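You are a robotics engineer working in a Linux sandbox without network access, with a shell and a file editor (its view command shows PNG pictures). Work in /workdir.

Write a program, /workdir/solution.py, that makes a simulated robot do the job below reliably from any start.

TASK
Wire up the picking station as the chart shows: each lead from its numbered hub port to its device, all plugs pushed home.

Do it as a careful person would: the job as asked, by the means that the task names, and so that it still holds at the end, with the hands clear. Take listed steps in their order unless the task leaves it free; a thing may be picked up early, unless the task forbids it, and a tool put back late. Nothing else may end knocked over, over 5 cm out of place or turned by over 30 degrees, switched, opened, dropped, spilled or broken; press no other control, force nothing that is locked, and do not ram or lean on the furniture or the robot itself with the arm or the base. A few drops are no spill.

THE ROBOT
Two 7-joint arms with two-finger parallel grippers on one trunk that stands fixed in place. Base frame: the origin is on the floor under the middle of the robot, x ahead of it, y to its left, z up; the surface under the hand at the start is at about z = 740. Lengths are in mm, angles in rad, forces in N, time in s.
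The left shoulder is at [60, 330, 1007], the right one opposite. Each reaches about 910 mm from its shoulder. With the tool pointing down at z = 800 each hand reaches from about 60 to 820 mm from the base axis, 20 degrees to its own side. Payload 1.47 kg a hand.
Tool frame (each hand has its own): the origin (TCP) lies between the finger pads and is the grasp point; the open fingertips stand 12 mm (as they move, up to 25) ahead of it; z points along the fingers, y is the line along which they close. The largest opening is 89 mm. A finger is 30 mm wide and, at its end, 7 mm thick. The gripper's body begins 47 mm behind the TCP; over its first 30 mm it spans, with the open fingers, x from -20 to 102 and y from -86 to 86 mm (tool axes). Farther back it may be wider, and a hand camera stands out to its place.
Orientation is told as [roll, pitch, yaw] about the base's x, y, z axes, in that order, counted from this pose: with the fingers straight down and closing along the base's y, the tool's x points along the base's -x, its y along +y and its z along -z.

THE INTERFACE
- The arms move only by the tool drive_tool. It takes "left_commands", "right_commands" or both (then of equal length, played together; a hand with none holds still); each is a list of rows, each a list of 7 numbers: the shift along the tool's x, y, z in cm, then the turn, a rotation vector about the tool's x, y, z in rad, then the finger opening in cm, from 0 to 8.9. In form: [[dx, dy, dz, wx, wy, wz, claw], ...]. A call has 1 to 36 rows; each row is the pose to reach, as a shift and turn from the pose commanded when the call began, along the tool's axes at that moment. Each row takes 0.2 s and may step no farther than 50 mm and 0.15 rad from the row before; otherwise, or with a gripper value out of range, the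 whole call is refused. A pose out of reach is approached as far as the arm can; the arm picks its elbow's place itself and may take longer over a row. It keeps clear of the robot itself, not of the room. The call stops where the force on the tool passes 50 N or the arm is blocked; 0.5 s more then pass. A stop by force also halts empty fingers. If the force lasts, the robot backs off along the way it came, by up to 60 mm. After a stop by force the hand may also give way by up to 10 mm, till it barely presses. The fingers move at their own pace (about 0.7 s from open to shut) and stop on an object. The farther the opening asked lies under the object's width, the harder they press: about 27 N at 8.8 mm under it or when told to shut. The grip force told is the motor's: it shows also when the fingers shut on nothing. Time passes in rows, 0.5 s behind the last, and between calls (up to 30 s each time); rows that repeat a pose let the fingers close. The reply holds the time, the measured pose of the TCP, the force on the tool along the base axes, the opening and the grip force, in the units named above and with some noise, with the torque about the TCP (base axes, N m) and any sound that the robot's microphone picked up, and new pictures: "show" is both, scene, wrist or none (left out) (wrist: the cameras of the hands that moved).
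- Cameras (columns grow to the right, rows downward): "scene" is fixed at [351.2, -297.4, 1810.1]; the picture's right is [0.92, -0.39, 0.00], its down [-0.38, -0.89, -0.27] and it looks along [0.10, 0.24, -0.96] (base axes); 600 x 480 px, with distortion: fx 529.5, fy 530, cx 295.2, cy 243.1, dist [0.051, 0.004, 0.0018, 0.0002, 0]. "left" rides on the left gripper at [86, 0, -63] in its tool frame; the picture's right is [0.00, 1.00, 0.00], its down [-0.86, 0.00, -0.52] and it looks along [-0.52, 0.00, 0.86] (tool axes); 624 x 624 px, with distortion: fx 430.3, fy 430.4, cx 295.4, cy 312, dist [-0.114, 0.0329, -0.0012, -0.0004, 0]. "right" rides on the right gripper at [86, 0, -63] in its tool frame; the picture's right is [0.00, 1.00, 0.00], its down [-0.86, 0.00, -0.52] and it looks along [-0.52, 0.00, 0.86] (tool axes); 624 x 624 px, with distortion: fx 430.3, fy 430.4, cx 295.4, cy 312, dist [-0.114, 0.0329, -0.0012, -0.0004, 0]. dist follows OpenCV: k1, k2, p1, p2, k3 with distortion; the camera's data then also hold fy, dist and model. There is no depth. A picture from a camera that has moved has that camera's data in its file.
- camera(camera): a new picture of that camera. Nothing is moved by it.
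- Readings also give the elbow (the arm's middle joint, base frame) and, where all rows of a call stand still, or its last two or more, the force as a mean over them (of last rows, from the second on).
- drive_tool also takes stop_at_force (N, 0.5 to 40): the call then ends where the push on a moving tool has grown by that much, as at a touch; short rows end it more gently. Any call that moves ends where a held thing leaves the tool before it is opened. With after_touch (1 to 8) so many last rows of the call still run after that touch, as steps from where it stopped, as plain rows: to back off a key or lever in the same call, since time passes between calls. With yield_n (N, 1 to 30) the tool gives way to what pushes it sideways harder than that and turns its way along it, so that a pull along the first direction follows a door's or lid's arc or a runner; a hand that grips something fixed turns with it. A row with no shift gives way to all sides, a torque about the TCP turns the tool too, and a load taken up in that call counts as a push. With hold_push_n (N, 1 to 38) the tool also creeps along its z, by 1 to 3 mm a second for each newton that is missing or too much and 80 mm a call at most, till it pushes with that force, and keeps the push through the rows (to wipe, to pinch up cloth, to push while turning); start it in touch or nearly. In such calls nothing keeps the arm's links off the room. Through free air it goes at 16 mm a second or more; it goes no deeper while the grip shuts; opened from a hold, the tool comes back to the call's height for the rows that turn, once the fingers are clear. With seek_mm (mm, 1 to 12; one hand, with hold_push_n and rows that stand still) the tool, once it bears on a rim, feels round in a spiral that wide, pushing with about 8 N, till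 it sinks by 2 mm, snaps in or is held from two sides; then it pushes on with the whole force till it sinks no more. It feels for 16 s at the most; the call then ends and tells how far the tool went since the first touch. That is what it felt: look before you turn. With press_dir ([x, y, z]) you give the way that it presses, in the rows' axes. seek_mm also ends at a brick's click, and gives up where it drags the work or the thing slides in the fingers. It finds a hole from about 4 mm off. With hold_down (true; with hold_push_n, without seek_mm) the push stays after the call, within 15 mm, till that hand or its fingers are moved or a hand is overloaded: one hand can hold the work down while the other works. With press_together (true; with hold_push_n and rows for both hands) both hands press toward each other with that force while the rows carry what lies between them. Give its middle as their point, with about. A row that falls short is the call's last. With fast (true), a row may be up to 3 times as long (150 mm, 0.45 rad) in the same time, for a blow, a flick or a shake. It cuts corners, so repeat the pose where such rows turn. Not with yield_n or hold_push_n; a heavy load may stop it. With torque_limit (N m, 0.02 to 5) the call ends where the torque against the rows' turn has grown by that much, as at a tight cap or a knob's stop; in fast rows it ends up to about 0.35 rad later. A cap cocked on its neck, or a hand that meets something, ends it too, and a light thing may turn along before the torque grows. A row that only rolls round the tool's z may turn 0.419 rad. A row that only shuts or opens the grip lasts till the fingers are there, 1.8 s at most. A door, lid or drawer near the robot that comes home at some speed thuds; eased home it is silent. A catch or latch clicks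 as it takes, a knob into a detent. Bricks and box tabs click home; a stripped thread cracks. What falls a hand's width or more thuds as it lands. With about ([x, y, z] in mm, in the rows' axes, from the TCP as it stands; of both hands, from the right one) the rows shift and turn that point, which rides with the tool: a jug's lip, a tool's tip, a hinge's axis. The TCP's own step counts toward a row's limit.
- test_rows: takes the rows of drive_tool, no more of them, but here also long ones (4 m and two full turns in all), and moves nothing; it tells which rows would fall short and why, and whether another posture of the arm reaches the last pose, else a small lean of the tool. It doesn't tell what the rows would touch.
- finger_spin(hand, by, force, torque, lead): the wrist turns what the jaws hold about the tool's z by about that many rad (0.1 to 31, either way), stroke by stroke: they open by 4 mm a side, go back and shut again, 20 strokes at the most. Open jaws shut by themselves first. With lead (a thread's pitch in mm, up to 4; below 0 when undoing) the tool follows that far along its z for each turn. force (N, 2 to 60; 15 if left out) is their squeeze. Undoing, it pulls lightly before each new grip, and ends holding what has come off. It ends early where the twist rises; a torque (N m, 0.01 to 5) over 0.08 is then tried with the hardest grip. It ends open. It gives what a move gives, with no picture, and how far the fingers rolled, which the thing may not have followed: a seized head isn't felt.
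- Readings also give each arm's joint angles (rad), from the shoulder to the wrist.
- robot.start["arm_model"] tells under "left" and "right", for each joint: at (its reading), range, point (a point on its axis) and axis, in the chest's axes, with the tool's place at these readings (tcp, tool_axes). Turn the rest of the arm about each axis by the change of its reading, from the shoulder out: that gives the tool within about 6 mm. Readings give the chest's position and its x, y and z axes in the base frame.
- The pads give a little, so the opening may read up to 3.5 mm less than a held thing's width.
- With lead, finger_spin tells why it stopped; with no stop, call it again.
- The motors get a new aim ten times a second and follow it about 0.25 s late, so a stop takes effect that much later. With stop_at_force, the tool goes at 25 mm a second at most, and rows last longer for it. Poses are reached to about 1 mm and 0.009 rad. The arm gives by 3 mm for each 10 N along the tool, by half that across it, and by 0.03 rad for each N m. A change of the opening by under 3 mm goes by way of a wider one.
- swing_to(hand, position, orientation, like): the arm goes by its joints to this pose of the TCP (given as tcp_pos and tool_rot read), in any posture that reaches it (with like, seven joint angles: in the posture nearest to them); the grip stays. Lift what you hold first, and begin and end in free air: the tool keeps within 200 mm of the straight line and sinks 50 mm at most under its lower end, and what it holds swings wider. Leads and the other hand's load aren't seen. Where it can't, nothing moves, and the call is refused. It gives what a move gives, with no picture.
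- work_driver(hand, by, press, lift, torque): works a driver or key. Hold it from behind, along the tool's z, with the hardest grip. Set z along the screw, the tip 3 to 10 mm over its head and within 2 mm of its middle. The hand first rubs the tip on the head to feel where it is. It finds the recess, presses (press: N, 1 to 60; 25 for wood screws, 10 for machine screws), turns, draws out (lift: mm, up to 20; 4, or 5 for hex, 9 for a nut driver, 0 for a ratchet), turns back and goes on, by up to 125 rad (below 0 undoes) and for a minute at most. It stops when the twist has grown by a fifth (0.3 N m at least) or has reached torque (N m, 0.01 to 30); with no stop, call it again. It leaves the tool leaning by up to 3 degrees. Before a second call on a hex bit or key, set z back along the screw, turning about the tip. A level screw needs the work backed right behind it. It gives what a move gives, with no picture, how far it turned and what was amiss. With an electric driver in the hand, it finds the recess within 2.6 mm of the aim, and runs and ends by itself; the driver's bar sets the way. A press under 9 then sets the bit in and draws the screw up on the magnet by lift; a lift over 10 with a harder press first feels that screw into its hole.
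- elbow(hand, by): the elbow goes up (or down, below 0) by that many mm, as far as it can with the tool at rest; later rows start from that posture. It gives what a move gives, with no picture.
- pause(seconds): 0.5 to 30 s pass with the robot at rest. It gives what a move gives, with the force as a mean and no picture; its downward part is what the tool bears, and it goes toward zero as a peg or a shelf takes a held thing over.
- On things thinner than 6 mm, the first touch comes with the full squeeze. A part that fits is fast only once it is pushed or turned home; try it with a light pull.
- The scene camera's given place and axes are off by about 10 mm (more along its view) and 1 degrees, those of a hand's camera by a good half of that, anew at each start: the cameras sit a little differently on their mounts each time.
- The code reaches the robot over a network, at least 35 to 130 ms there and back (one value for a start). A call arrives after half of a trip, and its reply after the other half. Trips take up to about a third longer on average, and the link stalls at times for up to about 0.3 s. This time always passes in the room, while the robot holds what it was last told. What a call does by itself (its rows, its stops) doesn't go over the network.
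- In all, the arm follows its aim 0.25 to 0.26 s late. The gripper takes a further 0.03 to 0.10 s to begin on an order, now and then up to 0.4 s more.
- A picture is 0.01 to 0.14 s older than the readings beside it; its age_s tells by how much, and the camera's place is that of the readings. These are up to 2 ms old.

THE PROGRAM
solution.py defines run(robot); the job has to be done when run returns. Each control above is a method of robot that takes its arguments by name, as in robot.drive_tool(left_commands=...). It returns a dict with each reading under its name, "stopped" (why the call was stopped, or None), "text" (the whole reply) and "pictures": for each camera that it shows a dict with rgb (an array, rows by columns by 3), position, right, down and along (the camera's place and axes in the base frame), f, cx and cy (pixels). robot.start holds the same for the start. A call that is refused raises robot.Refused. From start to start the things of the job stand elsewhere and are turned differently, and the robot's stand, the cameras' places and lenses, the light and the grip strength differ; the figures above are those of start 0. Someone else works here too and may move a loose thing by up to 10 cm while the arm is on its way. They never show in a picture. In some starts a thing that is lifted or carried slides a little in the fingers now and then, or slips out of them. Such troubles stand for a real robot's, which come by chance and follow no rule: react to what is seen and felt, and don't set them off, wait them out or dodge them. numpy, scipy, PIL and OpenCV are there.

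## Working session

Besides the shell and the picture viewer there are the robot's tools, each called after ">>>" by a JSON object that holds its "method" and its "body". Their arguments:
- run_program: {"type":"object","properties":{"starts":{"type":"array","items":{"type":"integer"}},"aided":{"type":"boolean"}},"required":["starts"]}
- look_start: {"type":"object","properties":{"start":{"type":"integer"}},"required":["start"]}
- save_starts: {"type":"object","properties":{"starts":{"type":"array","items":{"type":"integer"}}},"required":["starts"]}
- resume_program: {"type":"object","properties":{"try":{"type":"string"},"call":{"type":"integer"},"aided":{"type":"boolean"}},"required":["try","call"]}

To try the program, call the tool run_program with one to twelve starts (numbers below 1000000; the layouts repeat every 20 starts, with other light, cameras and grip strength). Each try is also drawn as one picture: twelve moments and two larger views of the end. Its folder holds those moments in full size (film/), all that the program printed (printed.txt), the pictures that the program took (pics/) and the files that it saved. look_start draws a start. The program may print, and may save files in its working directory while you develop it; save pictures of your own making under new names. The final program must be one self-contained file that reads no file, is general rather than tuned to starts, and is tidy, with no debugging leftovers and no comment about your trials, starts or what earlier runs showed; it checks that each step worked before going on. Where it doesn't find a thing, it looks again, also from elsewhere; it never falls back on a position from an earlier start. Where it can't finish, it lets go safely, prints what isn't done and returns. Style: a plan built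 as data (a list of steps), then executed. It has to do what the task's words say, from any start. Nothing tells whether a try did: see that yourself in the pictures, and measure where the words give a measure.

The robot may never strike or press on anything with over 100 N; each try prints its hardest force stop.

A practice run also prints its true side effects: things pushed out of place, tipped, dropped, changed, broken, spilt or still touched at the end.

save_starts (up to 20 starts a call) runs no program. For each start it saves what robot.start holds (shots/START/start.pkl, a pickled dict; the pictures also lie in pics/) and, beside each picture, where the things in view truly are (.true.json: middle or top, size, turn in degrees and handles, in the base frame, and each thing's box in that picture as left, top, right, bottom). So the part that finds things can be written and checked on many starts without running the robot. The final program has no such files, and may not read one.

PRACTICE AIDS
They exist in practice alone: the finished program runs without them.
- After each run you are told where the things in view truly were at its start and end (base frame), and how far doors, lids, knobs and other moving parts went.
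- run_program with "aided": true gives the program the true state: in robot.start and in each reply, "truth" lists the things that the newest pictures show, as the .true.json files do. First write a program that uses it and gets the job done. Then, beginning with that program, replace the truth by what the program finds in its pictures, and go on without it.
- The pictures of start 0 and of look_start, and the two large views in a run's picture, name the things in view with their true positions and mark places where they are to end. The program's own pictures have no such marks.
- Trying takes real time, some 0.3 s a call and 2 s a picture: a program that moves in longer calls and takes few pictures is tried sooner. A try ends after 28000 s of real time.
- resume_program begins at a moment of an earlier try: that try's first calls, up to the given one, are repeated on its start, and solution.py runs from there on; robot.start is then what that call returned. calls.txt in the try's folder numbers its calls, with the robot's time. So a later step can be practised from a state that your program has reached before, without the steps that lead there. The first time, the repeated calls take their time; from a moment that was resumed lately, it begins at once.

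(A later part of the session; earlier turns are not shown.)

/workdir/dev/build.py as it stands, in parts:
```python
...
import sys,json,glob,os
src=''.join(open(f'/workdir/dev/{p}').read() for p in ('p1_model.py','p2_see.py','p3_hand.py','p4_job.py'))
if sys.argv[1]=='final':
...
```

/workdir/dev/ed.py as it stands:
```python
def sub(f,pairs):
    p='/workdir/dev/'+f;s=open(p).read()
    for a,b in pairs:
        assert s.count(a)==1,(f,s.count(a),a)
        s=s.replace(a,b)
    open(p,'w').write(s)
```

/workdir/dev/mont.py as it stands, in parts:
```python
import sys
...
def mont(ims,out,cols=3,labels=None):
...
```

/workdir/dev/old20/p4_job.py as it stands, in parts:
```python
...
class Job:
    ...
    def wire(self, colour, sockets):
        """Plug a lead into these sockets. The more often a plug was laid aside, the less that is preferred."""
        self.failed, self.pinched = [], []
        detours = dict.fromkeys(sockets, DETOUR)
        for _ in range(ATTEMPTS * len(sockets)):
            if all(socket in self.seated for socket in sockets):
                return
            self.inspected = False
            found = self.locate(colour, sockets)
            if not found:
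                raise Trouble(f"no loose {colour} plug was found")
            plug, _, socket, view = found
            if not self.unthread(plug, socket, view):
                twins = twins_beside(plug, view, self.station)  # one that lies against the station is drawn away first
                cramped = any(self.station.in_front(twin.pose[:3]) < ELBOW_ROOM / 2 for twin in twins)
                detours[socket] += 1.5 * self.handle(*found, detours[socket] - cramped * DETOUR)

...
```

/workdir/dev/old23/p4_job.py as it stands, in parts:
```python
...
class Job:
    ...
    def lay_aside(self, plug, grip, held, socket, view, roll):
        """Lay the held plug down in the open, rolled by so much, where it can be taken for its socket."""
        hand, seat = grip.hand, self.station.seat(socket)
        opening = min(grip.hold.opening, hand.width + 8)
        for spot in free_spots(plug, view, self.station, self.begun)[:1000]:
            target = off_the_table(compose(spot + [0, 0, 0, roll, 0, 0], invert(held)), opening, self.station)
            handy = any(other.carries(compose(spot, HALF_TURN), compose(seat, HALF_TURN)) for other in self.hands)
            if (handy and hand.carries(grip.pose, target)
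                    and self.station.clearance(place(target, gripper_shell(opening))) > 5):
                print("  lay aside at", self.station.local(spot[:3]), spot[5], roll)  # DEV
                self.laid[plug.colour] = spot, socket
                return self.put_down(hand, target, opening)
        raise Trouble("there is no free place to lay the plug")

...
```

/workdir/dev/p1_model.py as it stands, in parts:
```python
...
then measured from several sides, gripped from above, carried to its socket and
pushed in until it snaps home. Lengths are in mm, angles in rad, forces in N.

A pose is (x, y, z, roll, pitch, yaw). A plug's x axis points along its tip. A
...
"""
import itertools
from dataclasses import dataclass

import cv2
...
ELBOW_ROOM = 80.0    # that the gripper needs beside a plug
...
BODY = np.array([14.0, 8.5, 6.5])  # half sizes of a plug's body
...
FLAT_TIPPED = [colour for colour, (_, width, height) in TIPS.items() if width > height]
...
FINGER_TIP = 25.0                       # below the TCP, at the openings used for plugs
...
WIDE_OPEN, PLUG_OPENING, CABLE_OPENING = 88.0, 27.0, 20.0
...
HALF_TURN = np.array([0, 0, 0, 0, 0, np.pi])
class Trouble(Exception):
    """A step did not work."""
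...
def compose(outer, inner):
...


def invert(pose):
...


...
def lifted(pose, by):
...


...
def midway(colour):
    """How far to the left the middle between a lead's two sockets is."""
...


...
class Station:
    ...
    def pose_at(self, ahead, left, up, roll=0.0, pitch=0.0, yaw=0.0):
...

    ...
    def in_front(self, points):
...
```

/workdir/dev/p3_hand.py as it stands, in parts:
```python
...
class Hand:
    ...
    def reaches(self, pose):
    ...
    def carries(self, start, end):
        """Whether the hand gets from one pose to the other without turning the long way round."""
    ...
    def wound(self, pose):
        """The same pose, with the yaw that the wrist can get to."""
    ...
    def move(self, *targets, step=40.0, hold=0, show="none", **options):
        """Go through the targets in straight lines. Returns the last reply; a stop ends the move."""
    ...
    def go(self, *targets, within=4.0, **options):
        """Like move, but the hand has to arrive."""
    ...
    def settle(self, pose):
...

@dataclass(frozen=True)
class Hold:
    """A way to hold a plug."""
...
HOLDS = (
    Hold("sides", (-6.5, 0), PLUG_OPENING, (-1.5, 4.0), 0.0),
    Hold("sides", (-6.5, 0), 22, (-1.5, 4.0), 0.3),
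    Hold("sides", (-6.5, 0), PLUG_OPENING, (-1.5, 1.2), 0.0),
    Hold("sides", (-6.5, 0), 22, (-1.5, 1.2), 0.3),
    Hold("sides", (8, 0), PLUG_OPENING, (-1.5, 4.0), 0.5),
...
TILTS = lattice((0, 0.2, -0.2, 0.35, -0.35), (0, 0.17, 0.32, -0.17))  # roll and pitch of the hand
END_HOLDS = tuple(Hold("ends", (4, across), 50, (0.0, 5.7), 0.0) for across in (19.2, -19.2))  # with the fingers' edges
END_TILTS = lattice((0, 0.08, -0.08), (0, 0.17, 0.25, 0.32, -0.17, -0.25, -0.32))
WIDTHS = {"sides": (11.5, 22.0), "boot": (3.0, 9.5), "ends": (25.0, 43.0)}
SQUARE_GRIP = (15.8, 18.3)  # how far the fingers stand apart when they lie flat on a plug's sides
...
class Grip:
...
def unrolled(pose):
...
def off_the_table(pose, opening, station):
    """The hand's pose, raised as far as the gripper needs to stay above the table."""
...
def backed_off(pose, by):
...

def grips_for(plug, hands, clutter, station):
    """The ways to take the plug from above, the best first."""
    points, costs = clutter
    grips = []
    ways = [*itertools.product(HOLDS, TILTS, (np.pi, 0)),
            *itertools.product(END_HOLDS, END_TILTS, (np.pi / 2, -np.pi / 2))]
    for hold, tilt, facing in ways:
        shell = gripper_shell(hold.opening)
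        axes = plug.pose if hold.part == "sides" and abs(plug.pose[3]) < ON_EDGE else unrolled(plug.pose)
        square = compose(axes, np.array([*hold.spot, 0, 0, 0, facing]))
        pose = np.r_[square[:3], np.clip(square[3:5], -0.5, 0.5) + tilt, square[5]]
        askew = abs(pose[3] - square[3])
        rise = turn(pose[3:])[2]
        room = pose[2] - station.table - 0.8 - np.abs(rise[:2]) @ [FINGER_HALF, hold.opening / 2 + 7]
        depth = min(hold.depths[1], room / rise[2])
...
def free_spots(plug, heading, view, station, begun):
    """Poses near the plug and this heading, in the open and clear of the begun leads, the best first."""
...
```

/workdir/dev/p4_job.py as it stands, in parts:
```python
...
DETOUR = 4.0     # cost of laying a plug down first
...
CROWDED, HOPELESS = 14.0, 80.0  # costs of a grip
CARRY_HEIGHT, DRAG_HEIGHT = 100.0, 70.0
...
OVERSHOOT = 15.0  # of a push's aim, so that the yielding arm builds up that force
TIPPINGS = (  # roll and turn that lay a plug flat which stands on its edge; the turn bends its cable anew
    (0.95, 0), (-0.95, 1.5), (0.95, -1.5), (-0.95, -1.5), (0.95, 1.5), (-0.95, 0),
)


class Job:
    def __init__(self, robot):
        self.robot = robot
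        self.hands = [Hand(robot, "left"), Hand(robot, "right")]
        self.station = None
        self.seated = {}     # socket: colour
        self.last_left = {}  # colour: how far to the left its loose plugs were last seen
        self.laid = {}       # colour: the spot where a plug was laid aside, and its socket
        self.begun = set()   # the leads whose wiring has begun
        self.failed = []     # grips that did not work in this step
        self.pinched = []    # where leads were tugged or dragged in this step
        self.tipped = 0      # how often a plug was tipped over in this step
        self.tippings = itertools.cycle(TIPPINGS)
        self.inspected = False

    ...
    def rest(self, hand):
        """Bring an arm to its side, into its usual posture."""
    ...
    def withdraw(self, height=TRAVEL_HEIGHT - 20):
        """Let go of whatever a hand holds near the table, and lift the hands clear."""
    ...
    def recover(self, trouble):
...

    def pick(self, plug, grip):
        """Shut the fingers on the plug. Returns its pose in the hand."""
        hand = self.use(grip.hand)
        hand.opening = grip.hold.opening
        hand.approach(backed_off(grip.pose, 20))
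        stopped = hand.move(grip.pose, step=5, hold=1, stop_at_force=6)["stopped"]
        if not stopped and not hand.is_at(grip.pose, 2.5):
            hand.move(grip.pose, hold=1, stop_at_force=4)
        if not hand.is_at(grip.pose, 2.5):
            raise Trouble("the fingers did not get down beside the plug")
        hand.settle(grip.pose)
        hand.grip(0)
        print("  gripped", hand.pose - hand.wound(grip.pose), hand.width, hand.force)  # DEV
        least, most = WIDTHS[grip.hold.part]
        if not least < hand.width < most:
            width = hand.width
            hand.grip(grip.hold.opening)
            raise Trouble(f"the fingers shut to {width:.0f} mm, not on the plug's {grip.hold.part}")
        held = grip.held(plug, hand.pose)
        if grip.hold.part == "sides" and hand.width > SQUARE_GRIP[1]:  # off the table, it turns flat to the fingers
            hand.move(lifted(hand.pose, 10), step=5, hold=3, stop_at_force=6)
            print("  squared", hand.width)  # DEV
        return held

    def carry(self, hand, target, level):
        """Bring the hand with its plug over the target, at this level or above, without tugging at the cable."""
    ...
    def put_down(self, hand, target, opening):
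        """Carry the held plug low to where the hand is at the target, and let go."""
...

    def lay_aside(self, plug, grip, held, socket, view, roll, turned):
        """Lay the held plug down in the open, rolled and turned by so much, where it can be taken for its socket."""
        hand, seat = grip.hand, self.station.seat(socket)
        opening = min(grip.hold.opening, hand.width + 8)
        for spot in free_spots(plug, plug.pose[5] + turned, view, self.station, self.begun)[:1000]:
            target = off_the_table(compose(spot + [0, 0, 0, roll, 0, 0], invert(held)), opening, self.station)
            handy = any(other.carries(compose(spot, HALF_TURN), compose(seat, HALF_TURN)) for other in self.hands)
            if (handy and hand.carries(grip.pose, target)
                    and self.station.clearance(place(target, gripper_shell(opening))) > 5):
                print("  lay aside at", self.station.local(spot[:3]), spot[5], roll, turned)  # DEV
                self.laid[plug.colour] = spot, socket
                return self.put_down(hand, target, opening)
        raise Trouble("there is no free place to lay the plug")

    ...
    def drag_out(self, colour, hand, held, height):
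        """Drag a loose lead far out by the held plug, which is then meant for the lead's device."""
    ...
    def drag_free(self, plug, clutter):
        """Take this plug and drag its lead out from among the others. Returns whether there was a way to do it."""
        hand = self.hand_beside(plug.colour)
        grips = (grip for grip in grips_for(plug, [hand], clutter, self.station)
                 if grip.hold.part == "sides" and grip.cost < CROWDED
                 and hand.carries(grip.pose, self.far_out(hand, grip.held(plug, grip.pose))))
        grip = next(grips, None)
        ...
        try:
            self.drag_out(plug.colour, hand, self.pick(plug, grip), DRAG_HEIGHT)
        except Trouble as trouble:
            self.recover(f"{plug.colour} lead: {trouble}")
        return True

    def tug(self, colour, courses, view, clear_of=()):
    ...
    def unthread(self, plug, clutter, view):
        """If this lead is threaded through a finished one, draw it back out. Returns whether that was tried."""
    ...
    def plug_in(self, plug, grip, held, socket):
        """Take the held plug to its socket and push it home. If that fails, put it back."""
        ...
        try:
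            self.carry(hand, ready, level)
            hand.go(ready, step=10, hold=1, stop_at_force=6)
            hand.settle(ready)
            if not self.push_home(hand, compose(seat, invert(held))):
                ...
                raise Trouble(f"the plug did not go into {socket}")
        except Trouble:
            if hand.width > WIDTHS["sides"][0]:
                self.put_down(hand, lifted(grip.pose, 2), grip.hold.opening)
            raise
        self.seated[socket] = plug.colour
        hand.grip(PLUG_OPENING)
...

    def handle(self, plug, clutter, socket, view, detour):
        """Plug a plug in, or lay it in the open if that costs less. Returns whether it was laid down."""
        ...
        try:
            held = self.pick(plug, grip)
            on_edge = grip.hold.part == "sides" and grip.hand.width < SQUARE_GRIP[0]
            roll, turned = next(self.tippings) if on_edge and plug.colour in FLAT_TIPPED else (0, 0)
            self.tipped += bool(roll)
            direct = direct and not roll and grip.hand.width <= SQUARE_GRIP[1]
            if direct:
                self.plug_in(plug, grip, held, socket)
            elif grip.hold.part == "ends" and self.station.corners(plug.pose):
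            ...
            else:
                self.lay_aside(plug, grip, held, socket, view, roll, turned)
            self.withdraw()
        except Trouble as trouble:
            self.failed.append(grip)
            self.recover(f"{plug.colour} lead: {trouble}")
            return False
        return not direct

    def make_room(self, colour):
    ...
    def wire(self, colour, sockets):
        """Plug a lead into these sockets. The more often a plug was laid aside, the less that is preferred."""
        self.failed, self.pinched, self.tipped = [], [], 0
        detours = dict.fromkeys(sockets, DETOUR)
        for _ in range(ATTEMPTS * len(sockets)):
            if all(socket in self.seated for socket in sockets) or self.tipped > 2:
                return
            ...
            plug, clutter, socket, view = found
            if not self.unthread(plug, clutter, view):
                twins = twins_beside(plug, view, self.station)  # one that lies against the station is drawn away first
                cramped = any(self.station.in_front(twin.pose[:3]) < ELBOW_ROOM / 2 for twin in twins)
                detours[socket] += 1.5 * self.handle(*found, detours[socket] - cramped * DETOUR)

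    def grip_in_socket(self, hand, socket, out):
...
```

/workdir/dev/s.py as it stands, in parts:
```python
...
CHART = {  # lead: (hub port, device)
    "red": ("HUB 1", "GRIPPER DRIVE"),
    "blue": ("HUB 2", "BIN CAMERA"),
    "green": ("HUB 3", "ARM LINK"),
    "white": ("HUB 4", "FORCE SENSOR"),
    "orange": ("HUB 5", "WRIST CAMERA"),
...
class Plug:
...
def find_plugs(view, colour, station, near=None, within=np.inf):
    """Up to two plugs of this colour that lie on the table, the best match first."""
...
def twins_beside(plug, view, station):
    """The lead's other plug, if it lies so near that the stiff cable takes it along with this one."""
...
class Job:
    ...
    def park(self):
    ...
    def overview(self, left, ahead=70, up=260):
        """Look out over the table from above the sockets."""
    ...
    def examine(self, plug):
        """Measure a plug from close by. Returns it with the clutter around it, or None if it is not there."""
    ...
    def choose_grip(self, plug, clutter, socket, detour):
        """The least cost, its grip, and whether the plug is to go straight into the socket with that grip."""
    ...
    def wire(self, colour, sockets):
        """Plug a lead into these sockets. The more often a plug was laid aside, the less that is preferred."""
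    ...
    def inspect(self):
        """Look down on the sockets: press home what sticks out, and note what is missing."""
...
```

>>> {"method": "resume_program", "body": {"try": "045_start312", "call": 328}}

```text
start 312: the program ran to its end; ended at 1036 s after 47 calls; force stops 0; side effects: none; picture: runs/047_start312/film.png
truly, at the start (base frame, mm): blue lead middle [376.0, 194.0, 742.0]; blue plug middle [285.0, 114.0, 746.0], turned 144.0 degrees; blue plug middle [320.0, 87.0, 746.0], turned 142.0 degrees; red lead middle [389.0, 268.0, 745.0]; red plug middle [426.0, 151.0, 747.0], turned -152.0 degrees; red plug middle [476.0, 183.0, 747.0], turned -146.0 degrees; green lead middle [378.0, -100.0, 742.0]; green plug middle [322.0, -211.0, 746.0], turned 169.0 degrees; green plug middle [377.0, -224.0, 747.0], turned 167.0 degrees; orange lead middle [402.0, -118.0, 743.0]; orange plug middle [421.0, 2.0, 747.0], turned -20.0 degrees; orange plug middle [461.0, -15.0, 746.0], turned -23.0 degrees; white lead middle [281.0, -419.0, 742.0]; white plug middle [296.0, -296.0, 746.0], turned -17.0 degrees; white plug middle [338.0, -310.0, 746.0], turned -17.0 degrees; yellow lead middle [422.0, -426.0, 742.0]
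truly, at the end (base frame, mm): blue lead middle [461.0, 125.0, 771.0]; blue plug middle [531.0, -31.0, 785.0], turned -90.0 degrees; blue plug middle [530.0, 285.0, 785.0], turned -90.0 degrees; red lead middle [425.0, 121.0, 760.0]; red plug middle [531.0, 15.0, 785.0], turned -90.0 degrees; red plug middle [531.0, 195.0, 785.0], turned -90.0 degrees; green lead middle [402.0, 46.0, 753.0]; green plug middle [491.0, -68.0, 746.0], turned -112.0 degrees; green plug middle [533.0, 105.0, 785.0], turned -90.0 degrees; orange lead middle [431.0, -191.0, 762.0]; orange plug middle [530.0, -168.0, 785.0], turned -94.0 degrees; orange plug middle [529.0, -302.0, 785.0], turned -98.0 degrees; white lead middle [436.0, -259.0, 766.0]; white plug middle [533.0, -123.0, 785.0], turned -90.0 degrees; white plug middle [533.0, -395.0, 785.0], turned -91.0 degrees; yellow lead middle [437.0, -350.0, 762.0]
  close #333 gr[-207.5, 303.2, 8.8]r1.48p0.02h111m0.10
giver [328.5  223.66 769.37   0.    -0.22  -1.2 ] True
  gripped [ 0.9  -0.56  0.13  0.01 -0.    0.  ] 12.8 [-0.21  0.08  0.22]
at meeting [ 0.24  0.02  0.27  0.    0.   -0.  ] 12.7 [ 0.12  0.12  0.28  2.33  1.05  0.93 -0.46]
near [ 4.86  0.44 -1.37  0.01 -0.   -0.  ] [ 0.52 -0.33  0.26  2.72  1.73  0.35 -0.67]
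there [-1.05 -0.2  -0.94  0.    0.   -0.  ] [ 0.2 -0.5 -0.9] None , 0.215, 2.923]
right_force: [0.2, -0.5, -0.9]
right_wrist_torque: [0.02, 0.03, -0.02]
right_width: 26.8
right_grasp_force: 0.1
right_joint angles: [0.492, -0.073, 0.335, 2.557, 2.101, 0.297, -1.049]
right_elbow: [75.8, -301.5, 1302.5]
right joints allow a turn about the tool's z of: [4.014, -1.92]
chest position: [-0.0, -0.2, 1007.0]
chest axes: [[1.0, 0.0, 0.0], [0.0, 1.0, 0.0], [0.0, 0.0, 1.0]]
took 16.9 [ 0.19 -0.27 -0.16]
   heard 357 snap
  pushed [-0.6   1.15  0.28  0.01 -0.01 -0.  ] [-0.4 -1.2 -0.1] snap True
  swing right [ 379.   -510.2  1077.5    -0.      0.     -3.14] [ 0.75 -0.73 -0.87  2.06 -0.53  1.6   0.01]
  inspect {'GRIPPER DRIVE': np.float64(0.75), 'BIN CAMERA': np.float64(0.5), 'ARM LINK': np.float64(0.25)} 362
  inspect {'HUB 1': np.float64(-1.0), 'HUB 2': np.float64(-1.0), 'HUB 3': None} 364
HUB 3: there is no plug in HUB 3
  inspect {'HUB 4': np.float64(-1.0), 'HUB 5': np.float64(-0.75), 'HUB 6': np.float64(-1.25)} 374
  inspect {'FORCE SENSOR': np.float64(-0.75), 'WRIST CAMERA': np.float64(-0.5), 'SIGNAL LAMP': np.float64(-0.75)} 375
== end () call 375 t 1035.6
Not done: the green lead is not plugged into HUB 3
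```

```bash
cd /workdir/dev; python3 - <<'E'
from PIL import Image
import mont,glob,os
F=[f for f in sorted(glob.glob('/workdir/runs/047_start312/pics/*.png'),key=lambda f:int(os.path.basename(f).split('_')[0]))]
F=F[-20:-2]
mont.mont([Image.open(f).convert('RGB').resize((315,315),Image.LANCZOS) for f in F],'/workdir/v/a.png',6,[os.path.basename(f) for f in F])
E
```

```text
(no output)
```

View /workdir/v/a.png

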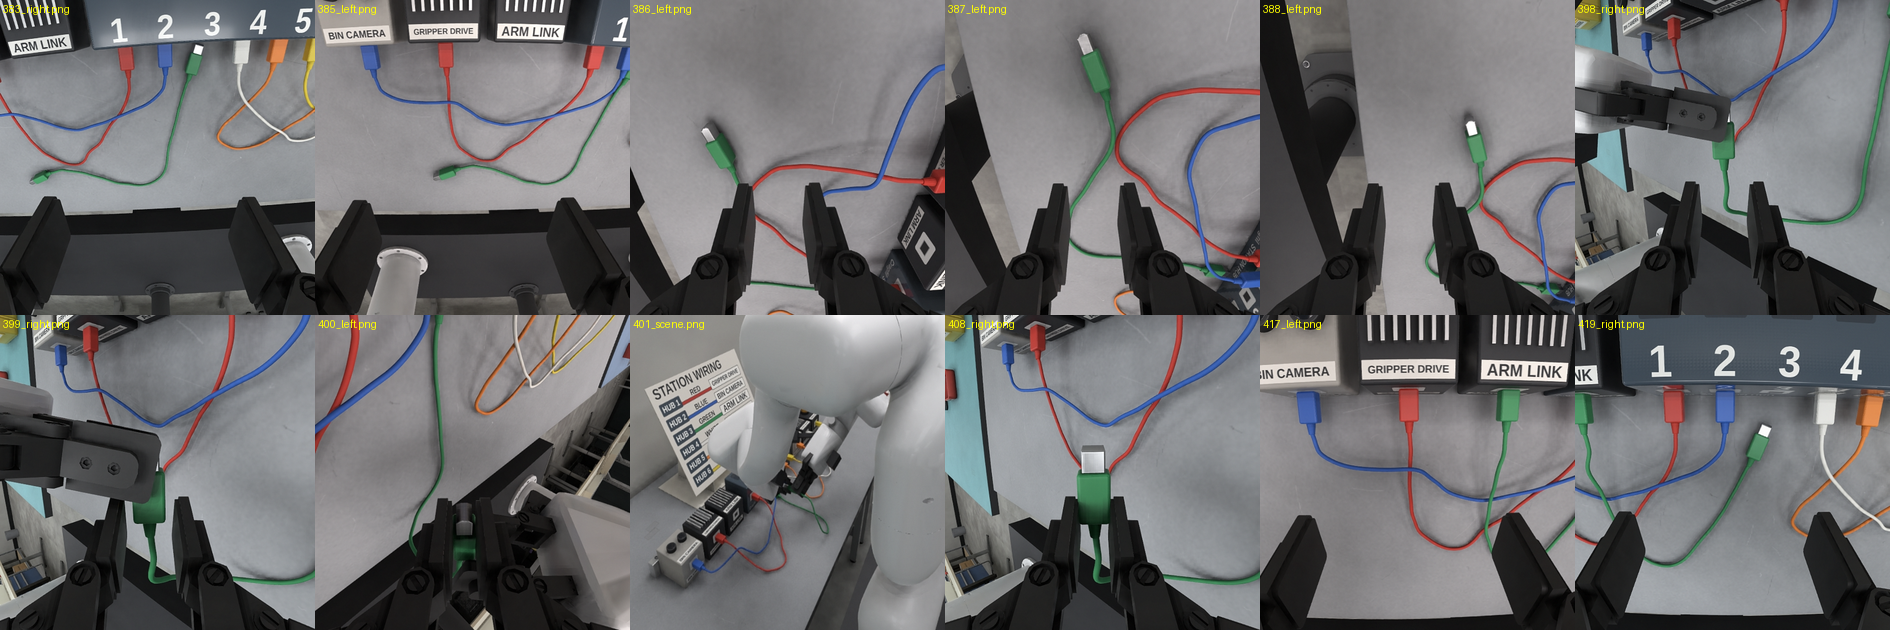

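```bash
cd /workdir/dev; cp old23/p3_hand.py p3_hand.py; python3 - <<'E'
from ed import sub
sub('p1_model.py',[("import itertools\nfrom dataclasses","import itertools\nfrom contextlib import contextmanager\nfrom dataclasses"),
("""pushed in until it snaps home. Lengths are in mm, angles in rad, forces in N.
""","""pushed in until it snaps home. One that stands on its edge is passed from hand to
hand on the way. Lengths are in mm, angles in rad, forces in N.
""")])
sub('p3_hand.py',[
('''WIDTHS = {"sides"''','''WAYS = (  # hold, tilt, and the hand's yaw from the plug's
    *itertools.product(HOLDS, TILTS, (np.pi, 0)), *itertools.product(END_HOLDS, END_TILTS, (np.pi / 2, -np.pi / 2)),
)
GIVING = tuple((Hold("sides", (18, 0), 23, (0.0, 3.5), 0.0), (roll, -0.2), np.pi) for roll in (0, 0.2, -0.2))
TAKING = np.array([-13, 0, 0, 0, 0.3, np.pi])  # the other hand's fingertips, behind the giving one's
WIDTHS = {"sides"'''),
('''def grips_for(plug, hands, clutter, station):
    """The ways to take the plug from above, the best first."""''','''def grips_for(plug, hands, clutter, station, ways=WAYS):
    """The grips that take the plug from above in one of these ways, the best first."""'''),
('''    ways = [*itertools.product(HOLDS, TILTS, (np.pi, 0)),
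            *itertools.product(END_HOLDS, END_TILTS, (np.pi / 2, -np.pi / 2))]
''',''),
])
sub('p4_job.py',[
("TIPPINGS = (  # roll and turn that lay a plug flat which stands on its edge; the turn bends its cable anew\n"
 "    (0.95, 0), (-0.95, 1.5), (0.95, -1.5), (-0.95, -1.5), (0.95, 1.5), (-0.95, 0),\n)\n",""),
('''        self.tipped = 0      # how often a plug was tipped over in this step
        self.tippings = itertools.cycle(TIPPINGS)
''','''        self.on_edge = set()  # the sockets whose plugs were felt to stand on their edges
'''),
('''    def lay_aside(self, plug, grip, held, socket, view, roll, turned):
        """Lay the held plug down in the open, rolled and turned by so much, where it can be taken for its socket."""
        hand, seat = grip.hand, self.station.seat(socket)
''','''    @contextmanager
    def or_put_back(self, grip):
        """If there is trouble, lay the plug down where this grip took it."""
        try:
            yield
        except Trouble:
            if grip.hand.width > WIDTHS["sides"][0]:
                self.put_down(grip.hand, lifted(grip.pose, 2), grip.hold.opening)
            raise

    def lay_aside(self, plug, grip, held, socket, view):
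        """Lay the held plug down in the open, where it can be taken for its socket."""
        def handy(start):
            if socket in self.on_edge:
                return any(giver.reaches(start) and taker.reaches(end) for giver, taker in (hands, hands[::-1]))
            return any(other.carries(start, end) for other in hands)

        hand, hands, end = grip.hand, self.hands, compose(self.station.seat(socket), HALF_TURN)
'''),
("free_spots(plug, plug.pose[5] + turned, view, self.station, self.begun)","free_spots(plug, view, self.station, self.begun)"),
('''compose(spot + [0, 0, 0, roll, 0, 0], invert(held)), opening, self.station)
            handy = any(other.carries(compose(spot, HALF_TURN), compose(seat, HALF_TURN)) for other in self.hands)
            if (handy and hand.carries''','''compose(spot, invert(held)), opening, self.station)
            if (handy(compose(spot, HALF_TURN)) and hand.carries'''),
('''spot[5], roll, turned)  # DEV''','''spot[5], self.on_edge)  # DEV'''),
('''        try:
            self.carry(hand, ready, level)
''','''        with self.or_put_back(grip):
            self.carry(hand, ready, level)
'''),
('''        except Trouble:
            if hand.width > WIDTHS["sides"][0]:
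                self.put_down(hand, lifted(grip.pose, 2), grip.hold.opening)
            raise
        self.seated[socket]''','''        self.seated[socket]'''),
('''    def handle(self, plug, clutter, socket, view, detour):''','''    def take_over(self, giver, taker, pose):
        """Shut the taker's fingers on the plug that the giver holds out, and bring the empty hand to rest."""
        empty, taker.opening = taker, PLUG_OPENING
        try:
            taker.go(backed_off(pose, 60), within=12, stop_at_force=10)
            taker.go(pose, step=5, hold=1, stop_at_force=4)
            taker.settle(pose)
            taker.grip(0)
            print("  taken", taker.pose - taker.wound(pose), taker.width, taker.force, giver.width)  # DEV
            if not SQUARE_GRIP[0] < taker.width < SQUARE_GRIP[1]:
                raise Trouble("the other hand did not get the plug by its sides")
            empty = giver
        finally:
            empty.grip(PLUG_OPENING)
            empty.move(backed_off(empty.pose, 50), step=10)
            self.rest(empty)

    def hand_over(self, plug, clutter, socket):
        """Plug in a plug that its twisted cable keeps on its edge: one hand lifts it, the other takes it by its sides.

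        Returns whether there was a way to do it.
        """
        def meeting(hand, held):
            return compose(self.station.pose_at(-100, left, 120, roll=-hand.sign * np.pi / 4), invert(held))

        self.on_edge.discard(socket)
        left = np.clip(midway(plug.colour), -110, 110)
        grasp = backed_off(TAKING, FINGER_TIP - 4)
        upright = Plug(plug.colour, unrolled(plug.pose), plug.misfit)
        for grip in grips_for(upright, self.hands, clutter, self.station, GIVING):
            giver, taker = sorted(self.hands, key=lambda hand: hand is not grip.hand)
            if (grip.cost < CROWDED and giver.carries(grip.pose, meeting(giver, grip.held(plug, grip.pose)))
                    and taker.reaches(compose(self.station.seat(socket), grasp))):
                break
        else:
            return False
        print("  hand over", socket, giver.side, grip.pose, round(grip.cost, 1))  # DEV
        spot = self.station.pose_at(-200, left, BODY[2])
        taken = Grip(taker, HOLDS[0], off_the_table(compose(spot, grasp), PLUG_OPENING, self.station), spot, 0)
        with self.attempt(plug, grip):
            offer = meeting(giver, self.pick(plug, grip))
            if giver.width > SQUARE_GRIP[0]:
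                raise Trouble("the plug no longer stands on its edge")
            with self.or_put_back(grip):
                self.carry(giver, offer, offer[2])
                giver.settle(offer)
                self.take_over(giver, taker, meeting(taker, invert(grasp)))
            self.plug_in(plug, taken, invert(grasp), socket)
        return True

    def handle(self, plug, clutter, socket, view, detour):'''),
('''        try:
            held = self.pick(plug, grip)
            on_edge = grip.hold.part == "sides" and grip.hand.width < SQUARE_GRIP[0]
            roll, turned = next(self.tippings) if on_edge and plug.colour in FLAT_TIPPED else (0, 0)
            self.tipped += bool(roll)
            direct = direct and not roll and grip.hand.width <= SQUARE_GRIP[1]
''','''        with self.attempt(plug, grip):
            held = self.pick(plug, grip)
            if grip.hold.part == "sides" and grip.hand.width < SQUARE_GRIP[0] and plug.colour in FLAT_TIPPED:
                self.on_edge.add(socket)
            direct = direct and socket not in self.on_edge and grip.hand.width <= SQUARE_GRIP[1]
'''),
('''                self.lay_aside(plug, grip, held, socket, view, roll, turned)
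            self.withdraw()
        except Trouble as trouble:
            self.failed.append(grip)
            self.recover(f"{plug.colour} lead: {trouble}")
            return False
        return not direct
''','''                self.lay_aside(plug, grip, held, socket, view)
        return not direct and not any(grip is other for other in self.failed)
'''),
('''    def pick(self, plug, grip):''','''    @contextmanager
    def attempt(self, plug, grip):
        """Lift the hands clear after the work with this grip. If there is trouble, note the grip and recover."""
        try:
            yield
            self.withdraw()
        except Trouble as trouble:
            self.failed.append(grip)
            self.recover(f"{plug.colour} lead: {trouble}")

    def pick(self, plug, grip):'''),
('''        try:
            self.drag_out(plug.colour, hand, self.pick(plug, grip), DRAG_HEIGHT)
        except Trouble as trouble:
            self.recover(f"{plug.colour} lead: {trouble}")
''','''        with self.attempt(plug, grip):
            self.drag_out(plug.colour, hand, self.pick(plug, grip), DRAG_HEIGHT)
'''),
("self.failed, self.pinched, self.tipped = [], [], 0","self.failed, self.pinched, self.on_edge = [], [], set()"),
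(" for socket in sockets) or self.tipped > 2:"," for socket in sockets):"),
('''            if not self.unthread(plug, clutter, view):
                twins = twins_beside(plug, view, self.station)  # one that lies against the station is drawn away first
                cramped = any(self.station.in_front(twin.pose[:3]) < ELBOW_ROOM / 2 for twin in twins)
                detours[socket] += 1.5 * self.handle(*found, detours[socket] - cramped * DETOUR)
''','''            if self.unthread(plug, clutter, view) or socket in self.on_edge and self.hand_over(plug, clutter, socket):
                continue
            twins = twins_beside(plug, view, self.station)  # one that lies against the station is drawn away first
            cramped = any(self.station.in_front(twin.pose[:3]) < ELBOW_ROOM / 2 for twin in twins)
            detours[socket] += 1.5 * self.handle(*found, detours[socket] - cramped * DETOUR)
'''),
])
# a grip is told apart by identity
sub('p3_hand.py',[("@dataclass\nclass Grip:","@dataclass(eq=False)\nclass Grip:")])
sub('p4_job.py',[("not direct and not any(grip is other for other in self.failed)","not direct and grip not in self.failed")])
E
export PLAN='[("wire","green",("HUB 3","ARM LINK")),("inspect",),("wire","orange",("HUB 5","WRIST CAMERA")),("wire","green",("HUB 3","ARM LINK")),("park",)]'; OPEN="HUB 3,ARM LINK" python3 build.py dev 0 041_start312 265; python3 -c "import s"
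```

```text
/workdir/runs/041_start312 None
```

>>> {"method": "resume_program", "body": {"try": "041_start312", "call": 265}}

```text
start 312: the program ran to its end; ended at 1035 s after 97 calls; force stops 0; side effects: none; picture: runs/048_start312/film.png
truly, at the start (base frame, mm): blue lead middle [376.0, 194.0, 742.0]; blue plug middle [285.0, 114.0, 746.0], turned 144.0 degrees; blue plug middle [320.0, 87.0, 746.0], turned 142.0 degrees; red lead middle [389.0, 268.0, 745.0]; red plug middle [426.0, 151.0, 747.0], turned -152.0 degrees; red plug middle [476.0, 183.0, 747.0], turned -146.0 degrees; green lead middle [378.0, -100.0, 742.0]; green plug middle [322.0, -211.0, 746.0], turned 169.0 degrees; green plug middle [377.0, -224.0, 747.0], turned 167.0 degrees; orange lead middle [402.0, -118.0, 743.0]; orange plug middle [421.0, 2.0, 747.0], turned -20.0 degrees; orange plug middle [461.0, -15.0, 746.0], turned -23.0 degrees; white lead middle [281.0, -419.0, 742.0]; white plug middle [296.0, -296.0, 746.0], turned -17.0 degrees; white plug middle [338.0, -310.0, 746.0], turned -17.0 degrees; yellow lead middle [422.0, -426.0, 742.0]
truly, at the end (base frame, mm): blue lead middle [462.0, 126.0, 769.0]; blue plug middle [531.0, -31.0, 785.0], turned -90.0 degrees; blue plug middle [530.0, 285.0, 785.0], turned -90.0 degrees; red lead middle [425.0, 119.0, 759.0]; red plug middle [531.0, 15.0, 785.0], turned -90.0 degrees; red plug middle [531.0, 195.0, 785.0], turned -90.0 degrees; green lead middle [423.0, 22.0, 765.0]; green plug middle [533.0, -77.0, 785.0], turned -90.0 degrees; green plug middle [532.0, 105.0, 785.0], turned -90.0 degrees; orange lead middle [421.0, -216.0, 761.0]; orange plug middle [530.0, -169.0, 785.0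], turned -91.0 degrees; orange plug middle [530.0, -305.0, 785.0], turned -90.0 degrees; white lead middle [436.0, -259.0, 768.0]; white plug middle [533.0, -123.0, 785.0], turned -90.0 degrees; white plug middle [533.0, -395.0, 785.0], turned -91.0 degrees; yellow lead middle [437.0, -350.0, 763.0]
0.8, -86.1, 12.5]r1.18p-0.09h-127m0.11 gr[-272.7, -105.0, 6.5]r0.00p0.00h-173m0.17
  followed 272 {'white': [144, 313], 'orange': [116], 'yellow': [211, 257]} 25.7
  drag (-6.5, 0) [ 318.75 -179.9   775.5     0.     -0.09   -2.21] 2.3
  gripped [ 0.45 -0.3   1.1   0.    0.    0.  ] 15.2 [-0.19 -0.03  0.57]
  dragged [ 0.8  0.1 -0.1] 14.2
  swing left [ 378.3   510.   1079.2    -0.      0.      3.14] [-2.47  0.68  2.31  2.07 -0.49  1.57 -0.04]
  overview #292 gr[-196.7, 455.8, 6.5]r0.00p0.00h105m0.13
  close #295 gr[-193.0, 455.2, 10.1]r1.21p-0.02h105m0.10
  followed 295 None 25.7
  grip ARM LINK left sides (-6.5, 0) 27.0 [352.97 347.73 770.86  -0.     0.02  -1.3 ] 0.73 2.22 True
  gripped [ 0.23 -0.03 -0.16 -0.   -0.    0.01] 13.1 [-0.12 -0.18 -0.14]
  lay aside at [-173.04  325.18    6.5 ] 1.840614768811521 {'ARM LINK'}
  overview #308 gr[-174.8, 325.6, 6.5]r0.00p0.00h90m0.15
  close #311 gr[-172.0, 326.9, 9.4]r1.39p-0.02h91m0.14
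  followed 311 None 25.7
  hand over ARM LINK left [371.93 248.08 770.83  -0.    -0.18  -1.56] 1.2
  gripped [-0.63  0.12  0.37 -0.   -0.    0.  ] 12.9 [0.23 0.06 0.2 ]
  taken [-0.35  0.18  0.86  0.01  0.    0.  ] 17.0 [0.06 0.04 0.18] 12.9
  pushed [-12.2    1.05   1.78   0.    -0.    -0.  ] [-1.7  0.1 -0.6] None True
   heard 332 snap
  sought [-0.8   1.65  3.18  0.02 -0.05  0.  ] [-8.03 -1.24  2.06] snap stopped in row 3 (right hand): it sank and bears again, or is held from two sides; the commanded pose is now the measured one
  swing right [ 379.4  -508.8  1081.      0.      0.     -3.15] [ 0.86 -0.82 -0.89  2.05 -0.61  1.67  0.1 ]
  overview #339 gr[-138.1, 74.1, 6.5]r0.00p0.00h-45m0.19
  close #342 gr[-138.3, 74.9, 6.5]r0.00p0.00h-44m0.12
  followed 342 {} 8.3
  grip HUB 3 right sides (-6.5, 0) 27.0 [401.29 -20.99 767.46   0.     0.     2.37] 1.28 2.81 True
  gripped [ 0.21  0.09 -0.46 -0.    0.   -0.  ] 16.8 [-0.13 -0.14 -0.12]
   heard 352 snap
  pushed [ 1.42  0.46  0.   -0.   -0.01  0.  ] [-1.7  0.   0.4] snap True
== inspect () call 354 t 1010.8
  inspect {'GRIPPER DRIVE': np.float64(1.0), 'BIN CAMERA': np.float64(1.0), 'ARM LINK': np.float64(1.0)} 356
  inspect {'HUB 1': np.float64(-0.75), 'HUB 2': np.float64(-0.5), 'HUB 3': np.float64(-1.25)} 358
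  inspect {'HUB 4': np.float64(-0.75), 'HUB 5': np.float64(-0.5), 'HUB 6': np.float64(-0.75)} 359
  inspect {'FORCE SENSOR': np.float64(-0.5), 'WRIST CAMERA': np.float64(-0.75), 'SIGNAL LAMP': np.float64(-0.75)} 360
== park () call 360 t 1028.8
== end () call 362 t 1034.7
```

```bash
cd /workdir/dev; cat > e_mirror.py <<'E'
_grips_for = grips_for
def grips_for(plug, hands, clutter, station, ways=WAYS):
    return _grips_for(plug, hands[1:] if ways is GIVING else hands, clutter, station, ways)
def experiment(job):
    view = job.overview(50)
    plug, clutter = job.examine(min(find_plugs(view, "green", job.station), key=lambda p: p.pose[1]))
    _, grip, _ = job.choose_grip(plug, clutter, "HUB 3", 0)
    held = job.pick(plug, grip)
    job.put_down(grip.hand, compose(job.station.pose_at(-170, 60, 8.5, yaw=-1.0), invert(held)), 22)
    job.withdraw()
    view = job.overview(50)
    plug, clutter = job.examine(min(find_plugs(view, "green", job.station), key=lambda p: p.pose[1]))
    print(job.hand_over(plug, clutter, "HUB 3"))
    job.wire("green", CHART["green"])
    job.inspect()
    job.park()
E
OPEN="HUB 3,ARM LINK" EXP=e_mirror.py python3 build.py dev 0 041_start312 564
```

```text
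/workdir/runs/041_start312 None
```

>>> {"method": "resume_program", "body": {"try": "041_start312", "call": 564}}

```text
start 312: the program ran to its end; ended at 1753 s after 73 calls; force stops 0; side effects: none; picture: runs/049_start312/film.png
truly, at the start (base frame, mm): blue lead middle [376.0, 194.0, 742.0]; blue plug middle [285.0, 114.0, 746.0], turned 144.0 degrees; blue plug middle [320.0, 87.0, 746.0], turned 142.0 degrees; red lead middle [389.0, 268.0, 745.0]; red plug middle [426.0, 151.0, 747.0], turned -152.0 degrees; red plug middle [476.0, 183.0, 747.0], turned -146.0 degrees; green lead middle [378.0, -100.0, 742.0]; green plug middle [322.0, -211.0, 746.0], turned 169.0 degrees; green plug middle [377.0, -224.0, 747.0], turned 167.0 degrees; orange lead middle [402.0, -118.0, 743.0]; orange plug middle [421.0, 2.0, 747.0], turned -20.0 degrees; orange plug middle [461.0, -15.0, 746.0], turned -23.0 degrees; white lead middle [281.0, -419.0, 742.0]; white plug middle [296.0, -296.0, 746.0], turned -17.0 degrees; white plug middle [338.0, -310.0, 746.0], turned -17.0 degrees; yellow lead middle [422.0, -426.0, 742.0]
truly, at the end (base frame, mm): blue lead middle [463.0, 126.0, 770.0]; blue plug middle [530.0, -31.0, 785.0], turned -90.0 degrees; blue plug middle [530.0, 285.0, 785.0], turned -90.0 degrees; red lead middle [425.0, 122.0, 760.0]; red plug middle [531.0, 15.0, 785.0], turned -90.0 degrees; red plug middle [531.0, 195.0, 785.0], turned -90.0 degrees; green lead middle [440.0, 9.0, 771.0]; green plug middle [532.0, 105.0, 785.0], turned -90.0 degrees; green plug middle [532.0, -77.0, 785.0], turned -90.0 degrees; orange lead middle [431.0, -224.0, 765.0]; orange plug middle [530.0, -169.0, 785.0], turned -90.0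 degrees; orange plug middle [530.0, -305.0, 785.0], turned -90.0 degrees; white lead middle [447.0, -249.0, 762.0]; white plug middle [533.0, -123.0, 785.0], turned -91.0 degrees; white plug middle [533.0, -395.0, 785.0], turned -91.0 degrees; yellow lead middle [446.0, -365.0, 763.0]
  close #569 gr[-107.1, 90.5, 13.0]r-1.36p0.24h-108m0.10
  gripped [-0.24 -0.2   0.49 -0.01 -0.   -0.  ] 12.9 [-0.12  0.11 -0.13]
  close #587 gr[-174.3, 63.7, 10.5]r1.18p-0.02h-72m0.10
  hand over HUB 3 right [376.58 -57.84 772.03   0.    -0.18   1.88] 1.5
  gripped [-0.68 -0.36 -0.43 -0.    0.    0.  ] 13.3 [-0.12 -0.08  0.17]
  taken [ 0.46  0.01 -0.84 -0.   -0.   -0.  ] 16.9 [0.53 0.54 0.1 ] 13.3
   heard 607 snap
  pushed [ 2.71 -0.05 -0.72 -0.   -0.01  0.  ] [-2.6  1.2  2.2] snap True
True
  overview #611 gr[-179.2, 299.7, 6.5]r0.00p0.00h46m0.10
  swing left [ 380.5   508.3  1078.7     0.     -0.      3.14] [ 1.99  0.44 -2.63  2.09  0.21  1.45 -0.72]
  close #616 gr[-178.0, 299.3, 7.9]r-0.17p0.02h45m0.11
  followed 617 {} 15.5
  grip ARM LINK left sides (-6.5, 0) 22 [359.34 196.72 768.77   0.17  -0.02  -2.35] 1.08 2.57 True
  gripped [-0.04  0.28 -0.47  0.    0.   -0.  ] 17.2 [0.1  0.21 0.22]
   heard 628 snap
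  pushed [-0.99  0.19 -0.72 -0.01 -0.   -0.  ] [-0.7  0.4  0.6] snap True
  inspect {'GRIPPER DRIVE': np.float64(1.25), 'BIN CAMERA': np.float64(0.75), 'ARM LINK': np.float64(0.75)} 631
  inspect {'HUB 1': np.float64(-1.0), 'HUB 2': np.float64(-1.25), 'HUB 3': np.float64(-1.0)} 633
  inspect {'HUB 4': np.float64(-0.5), 'HUB 5': np.float64(-0.75), 'HUB 6': np.float64(-0.75)} 634
  inspect {'FORCE SENSOR': np.float64(-0.5), 'WRIST CAMERA': np.float64(-1.25), 'SIGNAL LAMP': np.float64(-1.0)} 635
== end () call 637 t 1753.2
```

```bash
cd /workdir/dev; python3 build.py dev 0 039_start192 212
```

```text
/workdir/runs/039_start192 ['wire', ['green', ['HUB 3', 'ARM LINK']]]
```

>>> {"method": "resume_program", "body": {"try": "039_start192", "call": 212}}

```text
start 192: the program ran to its end; ended at 1215 s after 211 calls; force stops 0; side effects: none; picture: runs/050_start192/film.png
truly, at the start (base frame, mm): blue lead middle [376.0, 194.0, 742.0]; blue plug middle [285.0, 114.0, 746.0], turned 144.0 degrees; blue plug middle [320.0, 87.0, 746.0], turned 142.0 degrees; red lead middle [389.0, 268.0, 745.0]; red plug middle [426.0, 151.0, 747.0], turned -152.0 degrees; red plug middle [476.0, 183.0, 747.0], turned -146.0 degrees; green lead middle [378.0, -100.0, 742.0]; green plug middle [322.0, -211.0, 746.0], turned 169.0 degrees; green plug middle [377.0, -224.0, 747.0], turned 167.0 degrees; orange lead middle [402.0, -118.0, 743.0]; orange plug middle [421.0, 2.0, 747.0], turned -20.0 degrees; orange plug middle [461.0, -15.0, 746.0], turned -23.0 degrees; white lead middle [281.0, -419.0, 742.0]; white plug middle [296.0, -296.0, 746.0], turned -17.0 degrees; white plug middle [338.0, -310.0, 746.0], turned -17.0 degrees; yellow lead middle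 [422.0, -426.0, 742.0]
truly, at the end (base frame, mm): blue lead middle [461.0, 126.0, 771.0]; blue plug middle [530.0, -31.0, 785.0], turned -91.0 degrees; blue plug middle [530.0, 285.0, 785.0], turned -90.0 degrees; red lead middle [423.0, 115.0, 760.0]; red plug middle [531.0, 15.0, 785.0], turned -90.0 degrees; red plug middle [531.0, 195.0, 785.0], turned -90.0 degrees; green lead middle [463.0, -12.0, 785.0]; green plug middle [532.0, 105.0, 785.0], turned 90.0 degrees; green plug middle [532.0, -77.0, 785.0], turned -90.0 degrees; orange lead middle [502.0, -115.0, 761.0]; orange plug middle [534.0, -164.0, 746.0], turned 10.0 degrees; orange plug middle [463.0, -253.0, 754.0], turned -55.0 degrees; white lead middle [438.0, -259.0, 763.0]; white plug middle [533.0, -123.0, 785.0], turned -90.0 degrees; white plug middle [533.0, -395.0, 785.0], turned -90.0 degrees; yellow lead middle [437.0, -349.0, 762.0]
(-1.5), 'HUB 2': np.float64(-1.5), 'HUB 3': np.float64(-1.5)} 379
  inspect {'HUB 6': np.float64(-1.0), 'HUB 4': np.float64(-1.25)} 380
  inspect {'SIGNAL LAMP': np.float64(-0.25), 'FORCE SENSOR': np.float64(-0.75)} 381
== start_over ('orange',) call 381 t 1097.4
== make_room ('orange',) call 381 t 1097.4
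  room #382 
== wire ('orange', ('HUB 5', 'WRIST CAMERA')) call 382 t 1099.2
  overview #383 or[-10.1, -64.1, 6.5]r0.00p0.00h-79m0.22 or[-82.0, -153.1, 6.5]r0.00p0.00h-135m0.35
  close #386 or[-10.1, -64.7, 6.5]r0.00p0.00h-80m0.12
  followed 387 None 45.0
  draw out False
no hand gets at the orange plug
== wire ('orange', ('HUB 5', 'WRIST CAMERA')) call 389 t 1118.7
  overview #390 or[-10.1, -64.6, 6.5]r0.00p0.00h-80m0.20 or[-82.2, -153.8, 6.5]r0.00p0.00h-136m0.35
  close #393 or[-10.3, -64.5, 6.5]r0.00p0.00h-80m0.11
  followed 394 None 45.0
  draw out False
no hand gets at the orange plug
== inspect () call 396 t 1141.6
  inspect {'BIN CAMERA': np.float64(0.25), 'GRIPPER DRIVE': np.float64(0.5), 'ARM LINK': np.float64(0.0)} 397
  inspect {'HUB 1': np.float64(-1.75), 'HUB 2': np.float64(-1.25), 'HUB 3': np.float64(-1.5)} 399
  inspect {'HUB 6': np.float64(-1.0), 'HUB 4': np.float64(-1.25)} 400
  inspect {'SIGNAL LAMP': np.float64(-0.5), 'FORCE SENSOR': np.float64(-0.5)} 401
== make_room ('orange',) call 401 t 1155.0
  room #402 
== wire ('orange', ('HUB 5', 'WRIST CAMERA')) call 402 t 1156.9
  overview #403 or[-10.3, -64.2, 6.5]r0.00p0.00h-79m0.22 or[-82.4, -153.4, 6.5]r0.00p0.00h-136m0.36
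  close #406 or[-10.2, -64.7, 6.5]r0.00p0.00h-80m0.12
  followed 407 None 45.0
  draw out False
no hand gets at the orange plug
== wire ('orange', ('HUB 5', 'WRIST CAMERA')) call 409 t 1175.8
  overview #410 or[-10.1, -64.6, 6.5]r0.00p0.00h-80m0.19 or[-82.4, -154.0, 6.5]r0.00p0.00h-137m0.35
  close #413 or[-10.2, -64.6, 6.5]r0.00p0.00h-80m0.12
  followed 414 None 45.0
  draw out False
no hand gets at the orange plug
== inspect () call 416 t 1196.8
  inspect {'BIN CAMERA': np.float64(-0.75), 'GRIPPER DRIVE': np.float64(0.0), 'ARM LINK': np.float64(-0.25)} 417
  inspect {'HUB 1': np.float64(-1.75), 'HUB 2': np.float64(-1.25), 'HUB 3': np.float64(-1.5)} 419
  inspect {'HUB 6': np.float64(-1.0), 'HUB 4': np.float64(-1.0)} 420
  inspect {'SIGNAL LAMP': np.float64(-1.25), 'FORCE SENSOR': np.float64(-0.75)} 421
== park () call 421 t 1209.7
== end () call 423 t 1215.5
Not done: the orange lead is not plugged into HUB 5
Not done: the orange lead is not plugged into WRIST CAMERA
```

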